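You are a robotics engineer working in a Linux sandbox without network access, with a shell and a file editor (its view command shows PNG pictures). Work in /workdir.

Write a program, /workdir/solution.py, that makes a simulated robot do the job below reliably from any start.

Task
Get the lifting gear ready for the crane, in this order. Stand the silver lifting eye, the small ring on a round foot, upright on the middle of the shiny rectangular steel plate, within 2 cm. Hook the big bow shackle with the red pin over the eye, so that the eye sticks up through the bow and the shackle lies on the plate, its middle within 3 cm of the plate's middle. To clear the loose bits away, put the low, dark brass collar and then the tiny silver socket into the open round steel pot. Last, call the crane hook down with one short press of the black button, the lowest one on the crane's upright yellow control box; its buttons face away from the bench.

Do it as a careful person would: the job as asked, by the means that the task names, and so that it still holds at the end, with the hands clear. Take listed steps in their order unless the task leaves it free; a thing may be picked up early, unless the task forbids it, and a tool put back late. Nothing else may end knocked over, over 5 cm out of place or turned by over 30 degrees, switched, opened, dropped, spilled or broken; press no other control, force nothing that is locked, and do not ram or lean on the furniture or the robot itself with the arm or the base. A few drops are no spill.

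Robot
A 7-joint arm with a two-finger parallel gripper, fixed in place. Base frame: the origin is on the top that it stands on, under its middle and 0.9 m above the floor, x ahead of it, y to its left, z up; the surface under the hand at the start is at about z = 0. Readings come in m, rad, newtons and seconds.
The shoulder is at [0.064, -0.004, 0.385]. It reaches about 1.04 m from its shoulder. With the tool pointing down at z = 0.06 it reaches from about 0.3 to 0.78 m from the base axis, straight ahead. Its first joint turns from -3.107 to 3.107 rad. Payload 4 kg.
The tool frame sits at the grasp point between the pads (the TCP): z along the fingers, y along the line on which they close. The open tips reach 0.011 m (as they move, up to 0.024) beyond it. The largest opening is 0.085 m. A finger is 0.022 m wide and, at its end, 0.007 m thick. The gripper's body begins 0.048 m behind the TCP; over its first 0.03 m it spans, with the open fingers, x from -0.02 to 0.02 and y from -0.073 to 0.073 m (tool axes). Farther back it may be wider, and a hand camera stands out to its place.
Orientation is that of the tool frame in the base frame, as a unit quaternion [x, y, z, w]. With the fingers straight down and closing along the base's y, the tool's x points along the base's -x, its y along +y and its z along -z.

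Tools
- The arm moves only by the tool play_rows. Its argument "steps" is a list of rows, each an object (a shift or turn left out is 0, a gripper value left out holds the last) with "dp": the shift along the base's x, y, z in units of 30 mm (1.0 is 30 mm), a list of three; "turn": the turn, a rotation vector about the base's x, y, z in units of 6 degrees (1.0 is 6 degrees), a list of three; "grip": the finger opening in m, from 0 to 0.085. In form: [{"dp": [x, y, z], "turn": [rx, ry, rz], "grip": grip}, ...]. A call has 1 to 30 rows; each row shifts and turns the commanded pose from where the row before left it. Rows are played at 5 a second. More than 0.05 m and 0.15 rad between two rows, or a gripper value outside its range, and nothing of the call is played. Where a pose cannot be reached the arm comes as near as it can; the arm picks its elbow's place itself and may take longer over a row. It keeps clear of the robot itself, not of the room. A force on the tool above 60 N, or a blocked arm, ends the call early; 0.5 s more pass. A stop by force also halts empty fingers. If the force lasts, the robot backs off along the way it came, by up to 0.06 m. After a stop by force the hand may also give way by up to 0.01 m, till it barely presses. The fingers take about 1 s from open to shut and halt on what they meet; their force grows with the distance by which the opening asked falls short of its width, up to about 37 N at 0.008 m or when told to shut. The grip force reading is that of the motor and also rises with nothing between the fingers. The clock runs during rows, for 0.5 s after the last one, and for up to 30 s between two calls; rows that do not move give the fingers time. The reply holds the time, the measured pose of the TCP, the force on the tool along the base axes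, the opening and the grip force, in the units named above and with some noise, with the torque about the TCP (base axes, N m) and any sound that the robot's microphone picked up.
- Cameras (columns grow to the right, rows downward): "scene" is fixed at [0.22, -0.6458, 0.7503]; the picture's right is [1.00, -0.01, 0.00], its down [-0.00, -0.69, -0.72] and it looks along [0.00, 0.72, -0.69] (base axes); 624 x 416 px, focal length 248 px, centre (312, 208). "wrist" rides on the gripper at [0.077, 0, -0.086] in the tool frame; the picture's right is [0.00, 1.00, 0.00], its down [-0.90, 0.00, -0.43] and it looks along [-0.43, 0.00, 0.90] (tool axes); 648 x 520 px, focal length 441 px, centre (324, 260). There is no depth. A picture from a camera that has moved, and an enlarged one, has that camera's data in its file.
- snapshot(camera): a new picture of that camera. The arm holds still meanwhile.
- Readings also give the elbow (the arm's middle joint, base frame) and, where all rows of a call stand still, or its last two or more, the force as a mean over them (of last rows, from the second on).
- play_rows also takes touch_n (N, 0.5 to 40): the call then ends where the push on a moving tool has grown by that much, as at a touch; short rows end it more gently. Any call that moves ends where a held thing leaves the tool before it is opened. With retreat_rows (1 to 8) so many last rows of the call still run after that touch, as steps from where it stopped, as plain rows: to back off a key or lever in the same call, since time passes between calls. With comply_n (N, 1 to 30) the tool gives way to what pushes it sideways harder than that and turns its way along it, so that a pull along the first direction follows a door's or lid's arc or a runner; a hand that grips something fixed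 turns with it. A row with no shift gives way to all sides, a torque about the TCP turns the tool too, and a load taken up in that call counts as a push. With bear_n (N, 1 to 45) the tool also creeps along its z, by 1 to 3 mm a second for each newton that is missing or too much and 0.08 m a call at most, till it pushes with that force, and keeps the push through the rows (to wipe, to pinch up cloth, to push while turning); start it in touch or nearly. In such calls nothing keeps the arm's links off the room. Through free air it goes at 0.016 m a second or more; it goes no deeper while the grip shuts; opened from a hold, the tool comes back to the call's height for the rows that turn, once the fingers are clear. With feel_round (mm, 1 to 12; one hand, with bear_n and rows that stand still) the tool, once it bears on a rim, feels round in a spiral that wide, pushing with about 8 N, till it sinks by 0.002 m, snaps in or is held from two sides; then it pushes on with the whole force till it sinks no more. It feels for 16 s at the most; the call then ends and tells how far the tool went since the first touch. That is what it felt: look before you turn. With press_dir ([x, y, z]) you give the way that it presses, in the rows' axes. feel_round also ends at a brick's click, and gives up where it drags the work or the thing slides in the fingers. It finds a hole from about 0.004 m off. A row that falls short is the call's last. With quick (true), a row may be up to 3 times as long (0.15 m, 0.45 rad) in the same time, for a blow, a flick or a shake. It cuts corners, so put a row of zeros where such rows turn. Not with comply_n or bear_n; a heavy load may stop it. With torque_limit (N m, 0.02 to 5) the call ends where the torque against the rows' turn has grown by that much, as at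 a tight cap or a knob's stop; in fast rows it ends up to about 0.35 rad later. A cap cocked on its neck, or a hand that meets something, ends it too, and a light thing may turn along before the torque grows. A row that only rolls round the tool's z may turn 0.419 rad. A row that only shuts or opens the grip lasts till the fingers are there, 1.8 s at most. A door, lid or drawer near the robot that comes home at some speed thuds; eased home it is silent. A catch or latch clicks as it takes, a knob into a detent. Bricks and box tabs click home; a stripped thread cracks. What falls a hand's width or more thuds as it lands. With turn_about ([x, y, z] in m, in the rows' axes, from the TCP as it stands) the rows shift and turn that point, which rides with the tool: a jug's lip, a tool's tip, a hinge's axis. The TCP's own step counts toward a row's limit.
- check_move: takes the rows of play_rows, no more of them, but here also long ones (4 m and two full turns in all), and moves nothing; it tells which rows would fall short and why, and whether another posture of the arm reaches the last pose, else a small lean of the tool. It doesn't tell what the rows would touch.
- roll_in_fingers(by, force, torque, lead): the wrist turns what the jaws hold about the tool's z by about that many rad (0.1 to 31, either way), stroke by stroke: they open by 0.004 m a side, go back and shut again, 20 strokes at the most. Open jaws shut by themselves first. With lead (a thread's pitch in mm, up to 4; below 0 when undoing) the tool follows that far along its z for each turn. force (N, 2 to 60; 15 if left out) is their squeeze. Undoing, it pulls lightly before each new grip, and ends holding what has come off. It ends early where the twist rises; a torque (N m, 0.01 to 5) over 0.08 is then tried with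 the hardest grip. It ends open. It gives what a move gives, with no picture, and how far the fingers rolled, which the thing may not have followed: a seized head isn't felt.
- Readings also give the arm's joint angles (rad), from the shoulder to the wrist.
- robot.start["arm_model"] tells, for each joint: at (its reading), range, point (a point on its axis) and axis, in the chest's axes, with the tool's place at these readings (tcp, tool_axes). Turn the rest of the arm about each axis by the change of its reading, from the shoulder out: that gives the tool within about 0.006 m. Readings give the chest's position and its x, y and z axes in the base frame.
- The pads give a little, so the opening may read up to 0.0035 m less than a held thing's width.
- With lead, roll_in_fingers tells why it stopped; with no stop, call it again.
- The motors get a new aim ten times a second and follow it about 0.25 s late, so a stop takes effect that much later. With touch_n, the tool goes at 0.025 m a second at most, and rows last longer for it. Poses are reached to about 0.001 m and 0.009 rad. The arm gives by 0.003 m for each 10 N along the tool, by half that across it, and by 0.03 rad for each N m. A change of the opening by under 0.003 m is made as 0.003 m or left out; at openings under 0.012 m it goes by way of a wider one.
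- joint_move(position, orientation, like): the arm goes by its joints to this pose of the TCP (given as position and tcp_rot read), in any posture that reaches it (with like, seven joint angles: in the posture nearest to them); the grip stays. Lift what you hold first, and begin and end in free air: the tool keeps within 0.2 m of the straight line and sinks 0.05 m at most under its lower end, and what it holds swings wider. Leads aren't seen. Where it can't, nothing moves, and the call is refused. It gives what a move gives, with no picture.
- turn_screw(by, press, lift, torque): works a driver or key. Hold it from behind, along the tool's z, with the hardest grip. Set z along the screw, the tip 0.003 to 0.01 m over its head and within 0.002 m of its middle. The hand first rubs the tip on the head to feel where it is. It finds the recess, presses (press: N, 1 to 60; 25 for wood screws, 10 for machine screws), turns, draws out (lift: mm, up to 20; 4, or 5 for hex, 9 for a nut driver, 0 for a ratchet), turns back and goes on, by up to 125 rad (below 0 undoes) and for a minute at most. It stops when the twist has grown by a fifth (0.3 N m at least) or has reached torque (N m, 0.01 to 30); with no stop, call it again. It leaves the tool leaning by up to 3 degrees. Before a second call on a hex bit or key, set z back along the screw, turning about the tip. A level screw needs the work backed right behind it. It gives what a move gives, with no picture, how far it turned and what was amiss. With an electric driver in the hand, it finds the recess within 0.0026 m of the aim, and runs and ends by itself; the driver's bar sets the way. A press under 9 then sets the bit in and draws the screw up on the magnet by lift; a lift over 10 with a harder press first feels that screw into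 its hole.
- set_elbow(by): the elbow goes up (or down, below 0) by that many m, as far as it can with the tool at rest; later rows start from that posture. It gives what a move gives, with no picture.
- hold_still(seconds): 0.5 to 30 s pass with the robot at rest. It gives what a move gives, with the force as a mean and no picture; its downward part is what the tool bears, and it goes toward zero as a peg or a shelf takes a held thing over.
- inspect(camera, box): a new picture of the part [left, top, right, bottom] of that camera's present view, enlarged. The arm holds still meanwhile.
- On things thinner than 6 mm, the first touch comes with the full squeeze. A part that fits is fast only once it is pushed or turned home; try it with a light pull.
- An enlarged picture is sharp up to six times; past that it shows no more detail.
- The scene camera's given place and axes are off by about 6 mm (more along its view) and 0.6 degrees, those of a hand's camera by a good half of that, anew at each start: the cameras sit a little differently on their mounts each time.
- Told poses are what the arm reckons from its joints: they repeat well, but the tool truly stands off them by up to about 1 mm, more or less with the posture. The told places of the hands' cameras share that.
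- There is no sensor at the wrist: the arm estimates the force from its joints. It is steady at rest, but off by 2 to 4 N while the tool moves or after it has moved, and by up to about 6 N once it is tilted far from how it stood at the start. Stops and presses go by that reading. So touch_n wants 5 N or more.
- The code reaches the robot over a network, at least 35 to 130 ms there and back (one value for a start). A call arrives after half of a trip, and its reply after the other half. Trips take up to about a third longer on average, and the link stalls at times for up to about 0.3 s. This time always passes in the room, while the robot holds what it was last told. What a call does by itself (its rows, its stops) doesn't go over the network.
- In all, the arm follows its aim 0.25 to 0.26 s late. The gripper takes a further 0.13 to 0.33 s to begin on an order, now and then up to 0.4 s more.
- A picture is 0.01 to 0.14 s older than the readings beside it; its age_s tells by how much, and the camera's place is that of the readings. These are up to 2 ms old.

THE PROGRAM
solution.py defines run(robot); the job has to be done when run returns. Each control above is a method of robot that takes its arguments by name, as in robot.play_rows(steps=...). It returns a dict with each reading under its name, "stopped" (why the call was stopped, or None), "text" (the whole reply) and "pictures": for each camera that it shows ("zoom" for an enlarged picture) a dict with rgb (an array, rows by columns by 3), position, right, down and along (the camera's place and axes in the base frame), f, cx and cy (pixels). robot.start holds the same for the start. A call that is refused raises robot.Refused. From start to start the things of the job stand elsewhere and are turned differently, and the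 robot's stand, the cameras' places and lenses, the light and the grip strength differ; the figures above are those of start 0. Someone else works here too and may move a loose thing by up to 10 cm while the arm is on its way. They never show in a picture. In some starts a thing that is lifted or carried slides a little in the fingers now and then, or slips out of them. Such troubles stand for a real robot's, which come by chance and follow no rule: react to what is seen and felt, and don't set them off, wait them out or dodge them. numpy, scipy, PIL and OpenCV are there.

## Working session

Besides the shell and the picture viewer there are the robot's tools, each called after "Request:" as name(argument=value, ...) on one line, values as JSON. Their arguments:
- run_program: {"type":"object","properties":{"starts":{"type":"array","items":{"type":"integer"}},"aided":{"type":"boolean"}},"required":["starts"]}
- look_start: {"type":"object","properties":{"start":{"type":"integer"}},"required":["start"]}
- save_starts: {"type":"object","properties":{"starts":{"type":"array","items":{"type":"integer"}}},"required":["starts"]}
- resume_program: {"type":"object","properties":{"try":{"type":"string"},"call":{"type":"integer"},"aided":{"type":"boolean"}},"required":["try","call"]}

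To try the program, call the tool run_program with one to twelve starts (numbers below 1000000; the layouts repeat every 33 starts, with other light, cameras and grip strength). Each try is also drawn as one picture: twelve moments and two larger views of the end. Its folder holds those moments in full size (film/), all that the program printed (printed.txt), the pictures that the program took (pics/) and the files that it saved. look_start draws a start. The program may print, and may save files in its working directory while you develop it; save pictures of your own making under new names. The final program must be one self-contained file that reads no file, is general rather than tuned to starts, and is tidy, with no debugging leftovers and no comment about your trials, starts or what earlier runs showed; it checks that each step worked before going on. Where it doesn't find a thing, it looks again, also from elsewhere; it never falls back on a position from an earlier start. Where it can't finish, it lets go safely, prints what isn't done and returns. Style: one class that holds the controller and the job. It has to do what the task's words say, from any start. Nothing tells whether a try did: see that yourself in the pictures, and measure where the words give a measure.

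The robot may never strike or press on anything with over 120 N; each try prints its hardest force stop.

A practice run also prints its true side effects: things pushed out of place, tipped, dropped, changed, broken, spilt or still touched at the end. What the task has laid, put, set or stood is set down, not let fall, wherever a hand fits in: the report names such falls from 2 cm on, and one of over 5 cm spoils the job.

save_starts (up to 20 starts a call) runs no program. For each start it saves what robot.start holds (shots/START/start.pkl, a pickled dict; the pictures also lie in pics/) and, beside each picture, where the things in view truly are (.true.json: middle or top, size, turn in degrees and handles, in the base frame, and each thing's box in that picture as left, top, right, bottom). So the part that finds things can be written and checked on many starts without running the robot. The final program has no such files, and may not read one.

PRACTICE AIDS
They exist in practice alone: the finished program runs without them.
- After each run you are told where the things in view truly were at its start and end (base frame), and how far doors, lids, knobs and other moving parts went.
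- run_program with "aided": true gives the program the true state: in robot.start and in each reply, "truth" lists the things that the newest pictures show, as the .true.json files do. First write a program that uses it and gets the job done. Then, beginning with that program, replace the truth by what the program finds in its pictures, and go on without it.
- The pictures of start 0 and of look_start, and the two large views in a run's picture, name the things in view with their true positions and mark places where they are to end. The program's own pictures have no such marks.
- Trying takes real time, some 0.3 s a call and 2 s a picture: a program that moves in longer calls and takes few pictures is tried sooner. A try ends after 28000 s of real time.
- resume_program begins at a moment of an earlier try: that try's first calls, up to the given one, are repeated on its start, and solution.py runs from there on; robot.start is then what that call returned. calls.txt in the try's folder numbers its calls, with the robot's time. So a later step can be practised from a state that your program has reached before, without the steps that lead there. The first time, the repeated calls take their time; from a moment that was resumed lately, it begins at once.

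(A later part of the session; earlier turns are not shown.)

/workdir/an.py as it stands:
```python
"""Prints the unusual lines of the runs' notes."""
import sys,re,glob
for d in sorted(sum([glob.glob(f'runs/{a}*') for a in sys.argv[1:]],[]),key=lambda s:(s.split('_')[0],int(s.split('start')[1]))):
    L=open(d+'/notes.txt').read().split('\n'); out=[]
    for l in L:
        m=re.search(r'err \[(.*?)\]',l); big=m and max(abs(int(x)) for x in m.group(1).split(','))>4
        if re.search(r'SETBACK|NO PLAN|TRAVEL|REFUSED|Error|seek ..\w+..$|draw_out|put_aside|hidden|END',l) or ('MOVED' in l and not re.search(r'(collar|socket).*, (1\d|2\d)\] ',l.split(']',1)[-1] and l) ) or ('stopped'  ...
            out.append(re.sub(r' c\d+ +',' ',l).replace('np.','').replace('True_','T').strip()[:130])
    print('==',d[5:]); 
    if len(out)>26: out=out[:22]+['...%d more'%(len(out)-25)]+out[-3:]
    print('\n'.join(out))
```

Request:
run_program(starts=[124,100,128,130,134,137,139,140,142,143,151,160], aided=true)

```text
start 124: the program ran to its end; ended at 239 s after 152 calls; force stops 0; side effects: none; picture: runs/021_start124/film.png
truly, at the start (base frame, m): lifting eye middle [0.44, 0.081, 0.031], turned 40.0 degrees; jig plate middle [0.423, -0.324, 0.01], turned 157.0 degrees; big bow shackle middle [0.497, -0.067, 0.014], turned -90.0 degrees; brass collar middle [0.612, 0.15, 0.01], turned 25.0 degrees; oil pot middle [0.759, -0.143, 0.04], turned 145.0 degrees; socket middle [0.392, -0.049, 0.014], turned -18.0 degrees; crane hoist down button middle [0.558, -0.494, 0.16], slid to -0.0 (shut 0.0, open 0.005); crane emergency stop middle [0.558, -0.52, 0.31], slid to 0.0 (shut 0.0, open 0.012); crane hoist up button middle [0.558, -0.494, 0.23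], slid to -0.0 (shut 0.0, open 0.005)
truly, at the end (base frame, m): lifting eye middle [0.422, -0.326, 0.051], turned -24.0 degrees; jig plate middle [0.423, -0.324, 0.01], turned 157.0 degrees; big bow shackle middle [0.411, -0.321, 0.035], turned -24.0 degrees; oil pot middle [0.76, -0.143, 0.04], turned 146.0 degrees; crane hoist down button middle [0.558, -0.494, 0.16], slid to -0.0 (shut 0.0, open 0.005); crane hoist up button middle [0.558, -0.494, 0.23], slid to -0.0 (shut 0.0, open 0.005); crane emergency stop middle [0.558, -0.52, 0.31], slid to 0.0 (shut 0.0, open 0.012)
truly, parts that move: crane hoist down button slides from 0 (shut) to 5 (open) mm: -0 at the start, -0 to -0 on the way, -0 at the end; crane emergency stop slides from 0 (shut) to 12 (open) mm: 0 at the start, 0 to 0 on the way, 0 at the end; crane hoist up button slides from 0 (shut) to 5 (open) mm: -0 at the start, -0 to -0 on the way, -0 at the end; dot marker mark button slides from 0 (shut) to 5 (open) mm: -0 at the start, -0 to -0 on the way, -0 at the end; dot marker stylus slides from 0 (shut) to 58 (open) mm: 0 at the start, 0 to 0 on the way, 0 at the end; dot marker power switch turns from 0 (shut) to 90 (open) degrees: 0 at the start, 0 to 0 on the way, 0 at the end; main bench gauge drawer slides from 0 (shut) to 400 (open) mm: 0 at the start, 0 to 0 on the way, 0 at the end

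start 100: the program ran to its end; ended at 1163 s after 554 calls; force stops 0; side effects: socket on the floor; picture: runs/021_start100/film.png
truly, at the start (base frame, m): lifting eye middle [0.386, 0.181, 0.031], turned 43.0 degrees; jig plate middle [0.184, -0.271, 0.01], turned -85.0 degrees; big bow shackle middle [0.443, -0.176, 0.014], turned -90.0 degrees; brass collar middle [0.722, -0.105, 0.01], turned 72.0 degrees; oil pot middle [0.767, -0.245, 0.04], turned 38.0 degrees; socket middle [0.396, -0.353, 0.014], turned 69.0 degrees; crane hoist down button middle [0.558, -0.494, 0.16], slid to -0.0 (shut 0.0, open 0.005); micrometer middle [0.398, 0.094, 0.008], turned -3.0 degrees; dot marker mark button middle [0.745, 0.005, 0.059], slid to -0.0 (shut 0.0, open 0.005); dot marker stylus middle [0.83, 0.07, 0.174], slid to 0.0 (shut 0.0, open 0.058)
truly, at the end (base frame, m): lifting eye middle [0.185, -0.268, 0.051], turned -82.0 degrees; jig plate middle [0.184, -0.271, 0.01], turned -85.0 degrees; big bow shackle middle [0.188, -0.28, 0.034], turned 98.0 degrees; oil pot middle [0.767, -0.244, 0.04], turned 37.0 degrees; crane hoist down button middle [0.558, -0.494, 0.16], slid to -0.0 (shut 0.0, open 0.005); crane hoist up button middle [0.558, -0.494, 0.23], slid to -0.0 (shut 0.0, open 0.005); crane emergency stop middle [0.558, -0.52, 0.31], slid to 0.0 (shut 0.0, open 0.012)
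truly, parts that move: crane hoist down button slides from 0 (shut) to 5 (open) mm: -0 at the start, -0 to -0 on the way, -0 at the end; dot marker mark button slides from 0 (shut) to 5 (open) mm: -0 at the start, -0 to -0 on the way, -0 at the end; dot marker stylus slides from 0 (shut) to 58 (open) mm: 0 at the start, 0 to 0 on the way, 0 at the end; crane emergency stop slides from 0 (shut) to 12 (open) mm: 0 at the start, 0 to 0 on the way, 0 at the end; crane hoist up button slides from 0 (shut) to 5 (open) mm: -0 at the start, -0 to -0 on the way, -0 at the end; dot marker power switch turns from 0 (shut) to 90 (open) degrees: 0 at the start, 0 to 0 on the way, 0 at the end; main bench gauge drawer slides from 0 (shut) to 400 (open) mm: 0 at the start, 0 to 0 on the way, 0 at the end
Not done: put the socket into the pot (there is no clear way to take the socket)
Not done: call the hook down (there is no clear way to take the socket)

start 128: the program ran to its end; ended at 235 s after 160 calls; force stops 0; side effects: none; picture: runs/021_start128/film.png
truly, at the start (base frame, m): lifting eye middle [0.496, 0.054, 0.031], turned -132.0 degrees; jig plate middle [0.196, -0.256, 0.01], turned 17.0 degrees; big bow shackle middle [0.434, -0.171, 0.014], turned -90.0 degrees; brass collar middle [0.536, 0.142, 0.01], turned 95.0 degrees; oil pot middle [0.637, -0.161, 0.04], turned 20.0 degrees; socket middle [0.668, -0.298, 0.014], turned -66.0 degrees; crane hoist down button middle [0.508, -0.444, 0.16], slid to -0.0 (shut 0.0, open 0.005); crane emergency stop middle [0.508, -0.47, 0.31], slid to 0.0 (shut 0.0, open 0.012)
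truly, at the end (base frame, m): lifting eye middle [0.198, -0.256, 0.051], turned -164.0 degrees; jig plate middle [0.196, -0.256, 0.01], turned 17.0 degrees; big bow shackle middle [0.211, -0.252, 0.034], turned -163.0 degrees; oil pot middle [0.638, -0.163, 0.04], turned 21.0 degrees; crane hoist down button middle [0.508, -0.444, 0.16], slid to -0.0 (shut 0.0, open 0.005); crane hoist up button middle [0.508, -0.444, 0.23], slid to -0.0 (shut 0.0, open 0.005); crane emergency stop middle [0.508, -0.47, 0.31], slid to 0.0 (shut 0.0, open 0.012)
truly, parts that move: crane hoist down button slides from 0 (shut) to 5 (open) mm: -0 at the start, -0 to -0 on the way, -0 at the end; crane emergency stop slides from 0 (shut) to 12 (open) mm: 0 at the start, 0 to 0 on the way, 0 at the end; crane hoist up button slides from 0 (shut) to 5 (open) mm: -0 at the start, -0 to -0 on the way, -0 at the end; dot marker mark button slides from 0 (shut) to 5 (open) mm: -0 at the start, -0 to -0 on the way, -0 at the end; dot marker stylus slides from 0 (shut) to 58 (open) mm: 0 at the start, 0 to 0 on the way, 0 at the end; dot marker power switch turns from 0 (shut) to 90 (open) degrees: 0 at the start, 0 to 0 on the way, 0 at the end; main bench gauge drawer slides from 0 (shut) to 400 (open) mm: 0 at the start, 0 to 0 on the way, 0 at the end

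start 130: the program ran to its end; ended at 282 s after 187 calls; force stops 0; side effects: none; picture: runs/021_start130/film.png
truly, at the start (base frame, m): lifting eye middle [0.312, -0.449, 0.031], turned -148.0 degrees; jig plate middle [0.157, -0.543, 0.01], turned -39.0 degrees; big bow shackle middle [0.097, -0.232, 0.014], turned -135.0 degrees; brass collar middle [0.467, -0.544, 0.01], turned 81.0 degrees; oil pot middle [0.598, -0.692, 0.04], turned 24.0 degrees; micrometer middle [0.437, -0.338, 0.008], turned -48.0 degrees; dot marker mark button middle [0.601, -0.523, 0.059], slid to -0.0 (shut 0.0, open 0.005)
truly, at the end (base frame, m): lifting eye middle [0.159, -0.546, 0.051], turned 141.0 degrees; jig plate middle [0.157, -0.543, 0.01], turned -39.0 degrees; big bow shackle middle [0.148, -0.539, 0.035], turned -39.0 degrees; oil pot middle [0.6, -0.693, 0.04], turned 23.0 degrees; crane hoist up button middle [0.117, -0.743, 0.23], slid to -0.0 (shut 0.0, open 0.005); crane emergency stop middle [0.098, -0.762, 0.31], slid to 0.0 (shut 0.0, open 0.012)
truly, parts that move: dot marker mark button slides from 0 (shut) to 5 (open) mm: -0 at the start, -0 to -0 on the way, -0 at the end; crane emergency stop slides from 0 (shut) to 12 (open) mm: 0 at the start, 0 to 0 on the way, 0 at the end; dot marker stylus slides from 0 (shut) to 58 (open) mm: 0 at the start, 0 to 0 on the way, 0 at the end; dot marker power switch turns from 0 (shut) to 90 (open) degrees: 0 at the start, 0 to 0 on the way, 0 at the end; crane hoist down button slides from 0 (shut) to 5 (open) mm: -0 at the start, -0 to -0 on the way, -0 at the end; crane hoist up button slides from 0 (shut) to 5 (open) mm: -0 at the start, -0 to -0 on the way, -0 at the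 end

start 134: the program ran to its end; ended at 245 s after 178 calls; force stops 0; side effects: none; picture: runs/021_start134/film.png
truly, at the start (base frame, m): lifting eye middle [0.512, -0.058, 0.031], turned 36.0 degrees; jig plate middle [0.42, -0.291, 0.01], turned 0.0 degrees; big bow shackle middle [0.375, -0.122, 0.014], turned -90.0 degrees; brass collar middle [0.601, 0.013, 0.01], turned 74.0 degrees; oil pot middle [0.786, -0.109, 0.04], turned -69.0 degrees; socket middle [0.747, -0.208, 0.014], turned 117.0 degrees; crane hoist down button middle [0.558, -0.444, 0.16], slid to -0.0 (shut 0.0, open 0.005); crane emergency stop middle [0.558, -0.47, 0.31], slid to 0.0 (shut 0.0, open 0.012); crane hoist up button middle [0.558, -0.444, 0.23], slid to -0.0 (shut 0.0, open 0.005); micrometer middle [0.498, 0.053, 0.008], turned -3.0 degrees; dot marker mark button middle [0.745, 0.055, 0.059], slid to -0.0 (shut 0.0, open 0.005)
truly, at the end (base frame, m): lifting eye middle [0.42, -0.291, 0.051], turned 0.0 degrees; jig plate middle [0.42, -0.291, 0.01], turned 0.0 degrees; big bow shackle middle [0.433, -0.291, 0.034], turned 180.0 degrees; oil pot middle [0.786, -0.108, 0.04], turned -68.0 degrees; crane hoist down button middle [0.558, -0.444, 0.16], slid to -0.0 (shut 0.0, open 0.005); crane hoist up button middle [0.558, -0.444, 0.23], slid to -0.0 (shut 0.0, open 0.005); crane emergency stop middle [0.558, -0.47, 0.31], slid to 0.0 (shut 0.0, open 0.012)
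truly, parts that move: crane hoist down button slides from 0 (shut) to 5 (open) mm: -0 at the start, -0 to -0 on the way, -0 at the end; crane emergency stop slides from 0 (shut) to 12 (open) mm: 0 at the start, 0 to 0 on the way, 0 at the end; crane hoist up button slides from 0 (shut) to 5 (open) mm: -0 at the start, -0 to -0 on the way, -0 at the end; dot marker mark button slides from 0 (shut) to 5 (open) mm: -0 at the start, -0 to -0 on the way, -0 at the end; dot marker stylus slides from 0 (shut) to 58 (open) mm: 0 at the start, 0 to 0 on the way, 0 at the end; dot marker power switch turns from 0 (shut) to 90 (open) degrees: 0 at the start, 0 to 0 on the way, 0 at the end; main bench gauge drawer slides from 0 (shut) to 400 (open) mm: 0 at the start, 0 to 0 on the way, 0 at the end

start 137: the program ran to its end; ended at 232 s after 158 calls; force stops 0; side effects: none; picture: runs/021_start137/film.png
truly, at the start (base frame, m): lifting eye middle [0.543, 0.15, 0.031], turned 90.0 degrees; jig plate middle [0.333, -0.101, 0.01], turned 129.0 degrees; big bow shackle middle [0.271, 0.111, 0.014], turned -90.0 degrees; brass collar middle [0.607, 0.114, 0.01], turned 113.0 degrees; oil pot middle [0.872, -0.164, 0.04], turned 175.0 degrees; socket middle [0.566, 0.045, 0.014], turned -90.0 degrees; crane hoist down button middle [0.458, -0.294, 0.16], slid to -0.0 (shut 0.0, open 0.005); dot marker stylus middle [0.73, 0.27, 0.174], slid to 0.0 (shut 0.0, open 0.058); dot marker mark button middle [0.645, 0.205, 0.059], slid to -0.0 (shut 0.0, open 0.005); crane hoist up button middle [0.458, -0.294, 0.23], slid to -0.0 (shut 0.0, open 0.005); micrometer middle [0.511, 0.294, 0.008], turned -3.0 degrees; crane emergency stop middle [0.458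, -0.32, 0.31], slid to 0.0 (shut 0.0, open 0.012); dot marker power switch middle [0.805, 0.22, 0.065], turned to 0.0 degrees (shut 0.0, open 90.0)
truly, at the end (base frame, m): lifting eye middle [0.336, -0.101, 0.051], turned 112.0 degrees; jig plate middle [0.333, -0.101, 0.01], turned 129.0 degrees; big bow shackle middle [0.331, -0.089, 0.034], turned -69.0 degrees; oil pot middle [0.87, -0.166, 0.04], turned 176.0 degrees; crane hoist down button middle [0.458, -0.294, 0.16], slid to -0.0 (shut 0.0, open 0.005); crane hoist up button middle [0.458, -0.294, 0.23], slid to -0.0 (shut 0.0, open 0.005); crane emergency stop middle [0.458, -0.32, 0.31], slid to 0.0 (shut 0.0, open 0.012)
truly, parts that move: crane hoist down button slides from 0 (shut) to 5 (open) mm: -0 at the start, -0 to -0 on the way, -0 at the end; dot marker stylus slides from 0 (shut) to 58 (open) mm: 0 at the start, 0 to 0 on the way, 0 at the end; dot marker mark button slides from 0 (shut) to 5 (open) mm: -0 at the start, -0 to -0 on the way, -0 at the end; crane hoist up button slides from 0 (shut) to 5 (open) mm: -0 at the start, -0 to -0 on the way, -0 at the end; crane emergency stop slides from 0 (shut) to 12 (open) mm: 0 at the start, 0 to 0 on the way, 0 at the end; dot marker power switch turns from 0 (shut) to 90 (open) degrees: 0 at the start, 0 to 0 on the way, 0 at the end; main bench gauge drawer slides from 0 (shut) to 400 (open) mm: 0 at the start, 0 to 0 on the way, 0 at the end

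start 139: the program ran to its end; ended at 278 s after 180 calls; force stops 0; side effects: none; picture: runs/021_start139/film.png
truly, at the start (base frame, m): lifting eye middle [0.497, 0.497, 0.031], turned 135.0 degrees; jig plate middle [0.463, 0.062, 0.01], turned 58.0 degrees; big bow shackle middle [0.275, 0.186, 0.014], turned -45.0 degrees; brass collar middle [0.582, 0.457, 0.01], turned -11.0 degrees; oil pot middle [0.7, 0.416, 0.04], turned 64.0 degrees; crane hoist down button middle [0.743, 0.116, 0.16], slid to -0.0 (shut 0.0, open 0.005); crane emergency stop middle [0.762, 0.098, 0.31], slid to 0.0 (shut 0.0, open 0.012); crane hoist up button middle [0.743, 0.116, 0.23], slid to -0.0 (shut 0.0, open 0.005)
truly, at the end (base frame, m): lifting eye middle [0.47, 0.058, 0.051], turned 80.0 degrees; jig plate middle [0.463, 0.062, 0.01], turned 58.0 degrees; big bow shackle middle [0.473, 0.07, 0.034], turned -99.0 degrees; oil pot middle [0.7, 0.416, 0.04], turned 64.0 degrees; crane hoist down button middle [0.743, 0.116, 0.16], slid to -0.0 (shut 0.0, open 0.005); crane hoist up button middle [0.743, 0.116, 0.23], slid to -0.0 (shut 0.0, open 0.005)
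truly, parts that move: crane hoist down button slides from 0 (shut) to 5 (open) mm: -0 at the start, -0 to -0 on the way, -0 at the end; crane emergency stop slides from 0 (shut) to 12 (open) mm: 0 at the start, 0 to 0 on the way, 0 at the end; crane hoist up button slides from 0 (shut) to 5 (open) mm: -0 at the start, -0 to -0 on the way, -0 at the end; dot marker mark button slides from 0 (shut) to 5 (open) mm: -0 at the start, -0 to -0 on the way, -0 at the end; dot marker power switch turns from 0 (shut) to 90 (open) degrees: 0 at the start, 0 to 0 on the way, 0 at the end; main bench gauge drawer slides from 0 (shut) to 400 (open) mm: 0 at the start, 0 to 0 on the way, 0 at the end; main bench drill drawer slides from 0 (shut) to 400 (open) mm: 0 at the start, 0 to 0 on the way, 0 at the end

start 140: the program ran to its end; ended at 277 s after 168 calls; force stops 0; side effects: none; picture: runs/021_start140/film.png
truly, at the start (base frame, m): lifting eye middle [0.486, -0.027, 0.031], turned -46.0 degrees; jig plate middle [0.326, -0.274, 0.01], turned -173.0 degrees; big bow shackle middle [0.315, 0.025, 0.014], turned -90.0 degrees; brass collar middle [0.517, 0.07, 0.01], turned -26.0 degrees; oil pot middle [0.891, -0.219, 0.04], turned 81.0 degrees; socket middle [0.473, -0.266, 0.014], turned -164.0 degrees; crane hoist down button middle [0.558, -0.444, 0.16], slid to -0.0 (shut 0.0, open 0.005); crane emergency stop middle [0.558, -0.47, 0.31], slid to 0.0 (shut 0.0, open 0.012); crane hoist up button middle [0.558, -0.444, 0.23], slid to -0.0 (shut 0.0, open 0.005)
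truly, at the end (base frame, m): lifting eye middle [0.327, -0.274, 0.051], turned -173.0 degrees; jig plate middle [0.326, -0.274, 0.01], turned -173.0 degrees; big bow shackle middle [0.339, -0.272, 0.034], turned -173.0 degrees; brass collar middle [0.896, -0.216, 0.016], turned 111.0 degrees; oil pot middle [0.891, -0.218, 0.04], turned 79.0 degrees; crane hoist down button middle [0.558, -0.444, 0.16], slid to -0.0 (shut 0.0, open 0.005); crane hoist up button middle [0.558, -0.444, 0.23], slid to -0.0 (shut 0.0, open 0.005); crane emergency stop middle [0.558, -0.47, 0.31], slid to 0.0 (shut 0.0, open 0.012)
truly, parts that move: crane hoist down button slides from 0 (shut) to 5 (open) mm: -0 at the start, -0 to -0 on the way, -0 at the end; crane emergency stop slides from 0 (shut) to 12 (open) mm: 0 at the start, 0 to 0 on the way, 0 at the end; crane hoist up button slides from 0 (shut) to 5 (open) mm: -0 at the start, -0 to -0 on the way, -0 at the end; dot marker mark button slides from 0 (shut) to 5 (open) mm: -0 at the start, -0 to -0 on the way, -0 at the end; dot marker stylus slides from 0 (shut) to 58 (open) mm: 0 at the start, 0 to 0 on the way, 0 at the end; dot marker power switch turns from 0 (shut) to 90 (open) degrees: 0 at the start, 0 to 0 on the way, 0 at the end; main bench gauge drawer slides from 0 (shut) to 400 (open) mm: 0 at the start, 0 to 0 on the way, 0 at the end

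start 142: the program ran to its end; ended at 225 s after 152 calls; force stops 0; side effects: none; picture: runs/021_start142/film.png
truly, at the start (base frame, m): lifting eye middle [0.498, -0.035, 0.031], turned 67.0 degrees; jig plate middle [0.238, -0.305, 0.01], turned 24.0 degrees; big bow shackle middle [0.381, -0.117, 0.014], turned -135.0 degrees; brass collar middle [0.396, -0.39, 0.01], turned 153.0 degrees; oil pot middle [0.63, -0.631, 0.04], turned -131.0 degrees; socket middle [0.47, -0.401, 0.014], turned -49.0 degrees
truly, at the end (base frame, m): lifting eye middle [0.24, -0.303, 0.051], turned 21.0 degrees; jig plate middle [0.238, -0.305, 0.01], turned 24.0 degrees; big bow shackle middle [0.252, -0.298, 0.034], turned -159.0 degrees; oil pot middle [0.63, -0.634, 0.04], turned -131.0 degrees; crane hoist down button middle [0.187, -0.531, 0.16], slid to -0.0 (shut 0.0, open 0.005); crane hoist up button middle [0.187, -0.531, 0.23], slid to -0.0 (shut 0.0, open 0.005); crane emergency stop middle [0.169, -0.55, 0.31], slid to 0.0 (shut 0.0, open 0.012)
truly, parts that move: dot marker mark button slides from 0 (shut) to 5 (open) mm: -0 at the start, -0 to -0 on the way, -0 at the end; dot marker stylus slides from 0 (shut) to 58 (open) mm: 0 at the start, 0 to 0 on the way, 0 at the end; crane hoist down button slides from 0 (shut) to 5 (open) mm: -0 at the start, -0 to -0 on the way, -0 at the end; crane emergency stop slides from 0 (shut) to 12 (open) mm: 0 at the start, 0 to 0 on the way, 0 at the end; crane hoist up button slides from 0 (shut) to 5 (open) mm: -0 at the start, -0 to -0 on the way, -0 at the end; dot marker power switch turns from 0 (shut) to 90 (open) degrees: 0 at the start, 0 to 0 on the way, 0 at the end

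start 143: the program ran to its end; ended at 242 s after 151 calls; force stops 0; side effects: none; picture: runs/021_start143/film.png
truly, at the start (base frame, m): lifting eye middle [0.381, 0.452, 0.031], turned 4.0 degrees; jig plate middle [0.504, 0.252, 0.01], turned -114.0 degrees; big bow shackle middle [0.261, 0.129, 0.014], turned -45.0 degrees; brass collar middle [0.344, 0.289, 0.01], turned -71.0 degrees; oil pot middle [0.638, 0.526, 0.04], turned -164.0 degrees; socket middle [0.558, 0.124, 0.014], turned 82.0 degrees; crane hoist down button middle [0.743, 0.116, 0.16], slid to -0.0 (shut 0.0, open 0.005); micrometer middle [0.31, 0.513, 0.008], turned 42.0 degrees; wire brush middle [-0.035, 0.46, 0.02], turned 45.0 degrees; paste tin middle [0.205, 0.672, 0.035], turned 42.0 degrees; hand file middle [0.0, 0.283, 0.011], turned 42.0 degrees
truly, at the end (base frame, m): lifting eye middle [0.507, 0.252, 0.051], turned -113.0 degrees; jig plate middle [0.504, 0.252, 0.01], turned -114.0 degrees; big bow shackle middle [0.514, 0.264, 0.034], turned -114.0 degrees; oil pot middle [0.64, 0.528, 0.04], turned -165.0 degrees; crane hoist down button middle [0.743, 0.116, 0.16], slid to -0.0 (shut 0.0, open 0.005); crane hoist up button middle [0.743, 0.116, 0.23], slid to -0.0 (shut 0.0, open 0.005); crane emergency stop middle [0.762, 0.098, 0.31], slid to 0.0 (shut 0.0, open 0.012)
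truly, parts that move: crane hoist down button slides from 0 (shut) to 5 (open) mm: -0 at the start, -0 to -0 on the way, -0 at the end; crane hoist up button slides from 0 (shut) to 5 (open) mm: -0 at the start, -0 to -0 on the way, -0 at the end; crane emergency stop slides from 0 (shut) to 12 (open) mm: 0 at the start, 0 to 0 on the way, 0 at the end; dot marker stylus slides from 0 (shut) to 58 (open) mm: 0 at the start, 0 to 0 on the way, 0 at the end; dot marker power switch turns from 0 (shut) to 90 (open) degrees: 0 at the start, 0 to 0 on the way, 0 at the end; dot marker mark button slides from 0 (shut) to 5 (open) mm: -0 at the start, -0 to -0 on the way, -0 at the end; main bench gauge drawer slides from 0 (shut) to 400 (open) mm: 0 at the start, 0 to 0 on the way, 0 at the end; main bench drill drawer slides from 0 (shut) to 400 (open) mm: 0 at the start, 0 to 0 on the way, 0 at the end

start 151: the program ran to its end; ended at 254 s after 172 calls; force stops 0; side effects: none; picture: runs/021_start151/film.png
truly, at the start (base frame, m): lifting eye middle [0.33, 0.299, 0.031], turned 80.0 degrees; jig plate middle [0.297, 0.008, 0.01], turned 108.0 degrees; big bow shackle middle [0.179, 0.261, 0.014], turned -45.0 degrees; brass collar middle [0.431, 0.53, 0.01], turned -65.0 degrees; oil pot middle [0.471, 0.151, 0.04], turned -125.0 degrees; socket middle [0.574, 0.434, 0.014], turned -17.0 degrees; crane hoist down button middle [0.743, 0.116, 0.16], slid to -0.0 (shut 0.0, open 0.005); micrometer middle [0.227, 0.43, 0.008], turned 42.0 degrees; wire brush middle [-0.035, 0.46, 0.02], turned 45.0 degrees; paste tin middle [0.205, 0.672, 0.035], turned 42.0 degrees; hand file middle [0.0, 0.283, 0.011], turned 42.0 degrees
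truly, at the end (base frame, m): lifting eye middle [0.299, 0.006, 0.051], turned 105.0 degrees; jig plate middle [0.297, 0.008, 0.01], turned 108.0 degrees; big bow shackle middle [0.303, -0.005, 0.035], turned 107.0 degrees; oil pot middle [0.472, 0.154, 0.04], turned -125.0 degrees; crane hoist down button middle [0.743, 0.116, 0.16], slid to -0.0 (shut 0.0, open 0.005); crane hoist up button middle [0.743, 0.116, 0.23], slid to -0.0 (shut 0.0, open 0.005); crane emergency stop middle [0.762, 0.098, 0.31], slid to 0.0 (shut 0.0, open 0.012)
truly, parts that move: crane hoist down button slides from 0 (shut) to 5 (open) mm: -0 at the start, -0 to -0 on the way, -0 at the end; crane hoist up button slides from 0 (shut) to 5 (open) mm: -0 at the start, -0 to -0 on the way, -0 at the end; crane emergency stop slides from 0 (shut) to 12 (open) mm: 0 at the start, 0 to 0 on the way, 0 at the end; dot marker stylus slides from 0 (shut) to 58 (open) mm: 0 at the start, 0 to 0 on the way, 0 at the end; dot marker mark button slides from 0 (shut) to 5 (open) mm: -0 at the start, -0 to -0 on the way, -0 at the end; dot marker power switch turns from 0 (shut) to 90 (open) degrees: 0 at the start, 0 to 0 on the way, 0 at the end; main bench gauge drawer slides from 0 (shut) to 400 (open) mm: 0 at the start, 0 to 0 on the way, 0 at the end; main bench drill drawer slides from 0 (shut) to 400 (open) mm: 0 at the start, 0 to 0 on the way, 0 at the end

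start 160: the program ran to its end; ended at 215 s after 150 calls; force stops 0; side effects: none; picture: runs/021_start160/film.png
truly, at the start (base frame, m): lifting eye middle [0.448, -0.063, 0.031], turned -92.0 degrees; jig plate middle [0.278, -0.22, 0.01], turned -154.0 degrees; big bow shackle middle [0.312, 0.062, 0.014], turned -90.0 degrees; brass collar middle [0.778, -0.11, 0.01], turned 87.0 degrees; oil pot middle [0.632, -0.174, 0.04], turned 90.0 degrees; socket middle [0.624, -0.028, 0.014], turned 41.0 degrees; crane emergency stop middle [0.608, -0.47, 0.31], slid to 0.0 (shut 0.0, open 0.012); crane hoist up button middle [0.608, -0.444, 0.23], slid to -0.0 (shut 0.0, open 0.005)
truly, at the end (base frame, m): lifting eye middle [0.277, -0.22, 0.051], turned -155.0 degrees; jig plate middle [0.278, -0.22, 0.01], turned -154.0 degrees; big bow shackle middle [0.289, -0.214, 0.034], turned -154.0 degrees; oil pot middle [0.632, -0.175, 0.04], turned 90.0 degrees; crane hoist down button middle [0.608, -0.444, 0.16], slid to -0.0 (shut 0.0, open 0.005); crane hoist up button middle [0.608, -0.444, 0.23], slid to -0.0 (shut 0.0, open 0.005); crane emergency stop middle [0.608, -0.47, 0.31], slid to 0.0 (shut 0.0, open 0.012)
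truly, parts that move: crane emergency stop slides from 0 (shut) to 12 (open) mm: 0 at the start, 0 to 0 on the way, 0 at the end; crane hoist up button slides from 0 (shut) to 5 (open) mm: -0 at the start, -0 to -0 on the way, -0 at the end; crane hoist down button slides from 0 (shut) to 5 (open) mm: -0 at the start, -0 to -0 on the way, -0 at the end; dot marker mark button slides from 0 (shut) to 5 (open) mm: -0 at the start, -0 to -0 on the way, -0 at the end; dot marker stylus slides from 0 (shut) to 58 (open) mm: 0 at the start, 0 to 0 on the way, 0 at the end; dot marker power switch turns from 0 (shut) to 90 (open) degrees: 0 at the start, 0 to 0 on the way, 0 at the end; main bench gauge drawer slides from 0 (shut) to 400 (open) mm: 0 at the start, 0 to 0 on the way, 0 at the end
```

```bash
cd /workdir; python an.py 021 2>&1 | grep -v -E 'box scene|force on the tool changed|END \[T, T, T, T, True' | cut -c1-140 | head -90; echo; sed -n '/put_in_pot socket/,$p' runs/021_start100/notes.txt | grep -v 'confirm pot' | cut -c1-130 | head -60
```

```text
== 021_start100
45 t70 confirm plate False 0.52/0.52   err [3, 1, 0] yaw 0 tilt 0/0
133 t214 load socket  [-9, 0, 40] err [32, 30, 83] yaw 0 tilt 1/151 op 0.0123
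134 t214 stopped stopped in row 1: the held thing left the tool; th [0.7, -0.4, -2.3]
134 t217 SETBACK the socket slipped out of the fingers
142 t226 seek ['socket']
149 t240 confirm socket True 0.45/0.70/0.69/0.61/0.69/0.44/0.40/0.37/0.38/0.40/0.54  leak 0.00 err [520, 194, 897] yaw 0 tilt 98/1
155 t254 confirm socket True 0.46/0.46/0.38/0.33/0.60/0.19/0.22   err [522, 194, 916] yaw 0 tilt 87/180
163 t287 confirm socket True 0.50/0.50/0.44/0.39/0.50/0.31/0.25   err [523, 191, 915] yaw 0 tilt 90/180
171 t316 confirm socket True 0.51/0.51/0.65/0.46/0.46/0.40/0.52/0.52/0.26/0.36/0.29/0.21   err [522, 192, 896] yaw 0 tilt 86/180
175 t322 confirm socket True 0.19/0.43/0.26/0.58/0.36/0.51/0.29/0.20/0.30/0.41/0.20/0.20   err [523, 191, 917] yaw 0 tilt 99/180
180 t327 confirm socket True 0.57  leak 0.00 err [332, 347, 895] yaw 0 tilt 90/180
186 t354 confirm socket True 0.50/0.62/0.64/0.38/0.41/0.50/0.51/0.38/0.36/0.29/0.24  leak 0.00 err [391, 348, 915] yaw 0 tilt 88/1
186 t354 SETBACK the socket does not keep still
193 t371 confirm socket True 0.46/0.46/0.45/0.60/0.32/0.37/0.49/0.42/0.28/0.26/0.32/0.25   err [392, 349, 915] yaw 0 tilt 89/180
197 t375 confirm socket True 0.35/0.41/0.52/0.54/0.52/0.38/0.35/0.38/0.16/0.22/0.31/0.29   err [389, 352, 916] yaw 0 tilt 95/180
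201 t378 confirm socket True 0.42/0.34/0.61/0.36/0.60/0.54/0.25/0.29/0.15/0.29/0.26/0.29   err [391, 345, 899] yaw 0 tilt 106/180
205 t383 confirm socket True 0.23/0.39/0.39/0.46/0.38/0.34/0.60/0.47/0.18/0.29/0.22/0.19   err [388, 347, 896] yaw 0 tilt 95/180
209 t386 confirm socket True 0.37/0.51/0.44/0.54/0.43/0.45/0.44/0.50/0.33/0.29/0.34/0.28   err [391, 353, 915] yaw 0 tilt 90/180
213 t390 confirm socket True 0.40/0.40/0.56/0.39/0.37/0.37/0.30/0.33/0.22/0.20/0.25/0.23   err [388, 347, 897] yaw 0 tilt 96/180
217 t393 confirm socket True 0.30/0.54/0.45/0.46/0.38/0.38/0.46/0.44/0.30/0.32/0.32/0.29   err [391, 353, 915] yaw 0 tilt 90/180
217 t393 SETBACK the socket does not keep still
...106 more
553 t1158 NO PLAN plan_grasp
553 t1158 SETBACK there is no clear way to take the socket
554 t1163 END [T, T, T, False_, False]
== 021_start124
== 021_start128
== 021_start130
140 t215 SETBACK the fingers missed the socket
== 021_start134
47 t62 stopped stopped in row 7: the held thing left the tool; th [-0.8, 0.2, 0.4]
47 t65 SETBACK the eye slipped out of the fingers
51 t69 seek ['eye']
== 021_start137
== 021_start139
66 t94 MOVED lifting eye [462, 61, 51] [469, 51, 51] 80.0 0
73 t106 TRAVEL False off 79 [0.22, 0.43, 0.14, -2.34, 0.0, -0.0] [0.9, 0.9, 1.1, 1.6, -0.5, 1.2, -1.9]
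73 t106 SETBACK there is no clear way to bring the shackle to the eye
75 t119 put_aside
== 021_start140
== 021_start142
139 t200 confirm socket True 0.19/0.62   err [6, -3, -19] yaw 0 tilt 0/11
== 021_start143
138 t216 confirm socket True 0.58  leak 0.00 err [8, -6, -15] yaw 0 tilt 0/30
== 021_start151
19 t27 confirm socket False 0.55  leak 0.00 err [-3, 0, 0] yaw 0 tilt 0/0
57 t86 NO PLAN plan_grasp
57 t86 draw_out_shackle
57 t86 plan draw_out_shackle [0.06, 0.03, 0.17]
65 t100 plan draw_out_shackle [0.06, 0.03, 0.17]
== 021_start160
10 t18 box wrist True 0.80 [603, -443, 0] -1.6 err [-5, 1, 0]

116 t192 c30 put_in_pot socket
116 t192 c30 look_at pot
119 t194 c31 look_at socket
122 t200 c31   confirm socket True 0.68/0.67   err [2, 2, 0] yaw 0 tilt 0/0
122 t200 c31 grasp socket
123 t201 c32   plan plan_grasp [1.45, 0.38, 0.0, 1.0]
126 t204 c32   confirm socket True 0.67/0.67   err [2, 2, 0] yaw 0 tilt 0/0
130 t207 c32   confirm socket True 0.61/0.61   err [2, 2, 0] yaw 0 tilt 0/0
133 t214 c33   load socket  [-9, 0, 40] err [32, 30, 83] yaw 0 tilt 1/151 op 0.0123
133 t214 c33 bring pot
133 t214 c34   plan plan_release [3.76, -0.12, 0.15, 0.01, -0.01, 0.03]
134 t214 c35 heard thud, thud, thud, thud
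134 t214 c35 stopped stopped in row 1: the held thing left the tool; th [0.7, -0.4, -2.3]
134 t217 c35 SETBACK the socket slipped out of the fingers
134 t217 c35 recover
136 t219 c35 put_in_pot socket
136 t219 c35 look_at pot
139 t226 c36 trace socket
141 t226 c38   confirm socket False 0.42/0.29/0.36/0.42/0.40/0.37   err [1051, 299, 906] yaw 0 tilt 0/180
142 t226 c38   confirm socket False 0.13/0.13/0.15/0.10/0.09/0.13   err [1024, 306, 902] yaw 0 tilt 90/180
142 t226 c38 seek ['socket']
145 t235 c41   confirm socket False 0.15/0.24/0.23/0.17/0.17/0.23/0.25/0.21/0.23/0.27/0.34   err [529, 186, 920] yaw 0 tilt 0/180
148 t240 c43   confirm socket False 0.43/0.41/0.43/0.54/0.23/0.43  leak 0.00 err [470, 230, 915] yaw 0 tilt 90/180
149 t240 c44   confirm socket True 0.45/0.70/0.69/0.61/0.69/0.44/0.40/0.37/0.38/0.40/0.54  leak 0.00 err [520, 194, 897] yaw 0 til
149 t240 c44 put_in_pot socket
149 t240 c44 look_at pot
152 t248 c44 look_at socket
155 t254 c45   confirm socket True 0.46/0.46/0.38/0.33/0.60/0.19/0.22   err [522, 194, 916] yaw 0 tilt 87/180
155 t254 c45 grasp socket
156 t256 c46   plan plan_grasp [-0.25, -0.73, 0.05, 2.45]
159 t262 c47   confirm socket False 0.12/0.40/0.51/0.36/0.18/0.41/0.20 LOOKS  err [520, 191, 915] yaw 0 tilt 90/180
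160 t262 c67   confirm socket False 0.44/0.46/0.27/0.28/0.53/0.55  leak 0.00 err [440, 245, 915] yaw 0 tilt 90/180
160 t262 c67 look_at socket
163 t287 c68   confirm socket True 0.50/0.50/0.44/0.39/0.50/0.31/0.25   err [523, 191, 915] yaw 0 tilt 90/180
164 t288 c69   plan plan_grasp [-0.23, -0.68, 0.05, 2.77]
167 t292 c70   confirm socket False 0.18/0.35/0.32/0.50/0.32/0.33/0.38/0.20/0.29/0.38/0.34/0.19 LOOKS  err [526, 190, 915] yaw 0 t
168 t292 c90   confirm socket False 0.43/0.42/0.31/0.46/0.42/0.43   err [442, 245, 915] yaw 0 tilt 90/180
168 t292 c90 look_at socket
171 t316 c91   confirm socket True 0.51/0.51/0.65/0.46/0.46/0.40/0.52/0.52/0.26/0.36/0.29/0.21   err [522, 192, 896] yaw 0 tilt 86
172 t318 c92   plan plan_grasp [-0.23, -0.73, 0.05, 2.87]
175 t322 c93   confirm socket True 0.19/0.43/0.26/0.58/0.36/0.51/0.29/0.20/0.30/0.41/0.20/0.20   err [523, 191, 917] yaw 0 tilt 99
176 t324 c94   plan plan_grasp [-0.26, -0.64, 0.05, 2.74]
179 t327 c96   confirm socket False 0.21/0.32/0.49/0.51/0.29/0.40/0.36/0.34/0.36/0.41/0.33/0.17 LOOKS  err [526, 193, 915] yaw 0 t
180 t327 c116   confirm socket True 0.57  leak 0.00 err [332, 347, 895] yaw 0 tilt 90/180
181 t348 c116   plan plan_grasp [0.0, 0.51, 0.0, 0.3]
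184 t354 c117   confirm socket False 0.01/0.02/0.02/0.02/0.02/0.02/0.03   err [332, 346, 895] yaw 0 tilt 90/180
185 t354 c119   confirm socket False 0.54/0.54/0.38/0.46/0.34/0.58  leak 0.00 err [462, 309, 915] yaw 0 tilt 90/180
186 t354 c119   confirm socket True 0.50/0.62/0.64/0.38/0.41/0.50/0.51/0.38/0.36/0.29/0.24  leak 0.00 err [391, 348, 915] yaw 0 ti
186 t354 c119 SETBACK the socket does not keep still
186 t354 c119 recover
187 t358 c119 put_in_pot socket
187 t358 c119 look_at pot
190 t365 c120 look_at socket
193 t371 c121   confirm socket True 0.46/0.46/0.45/0.60/0.32/0.37/0.49/0.42/0.28/0.26/0.32/0.25   err [392, 349, 915] yaw 0 tilt 8
193 t371 c121 grasp socket
194 t373 c122   plan plan_grasp [0.01, 0.28, -0.02, 1.81]
197 t375 c123   confirm socket True 0.35/0.41/0.52/0.54/0.52/0.38/0.35/0.38/0.16/0.22/0.31/0.29   err [389, 352, 916] yaw 0 tilt 9
201 t378 c124   confirm socket True 0.42/0.34/0.61/0.36/0.60/0.54/0.25/0.29/0.15/0.29/0.26/0.29   err [391, 345, 899] yaw 0 tilt 1
202 t381 c124   plan plan_grasp [-0.0, 0.57, -0.03, 1.75]
205 t383 c125   confirm socket True 0.23/0.39/0.39/0.46/0.38/0.34/0.60/0.47/0.18/0.29/0.22/0.19   err [388, 347, 896] yaw 0 tilt 9
```

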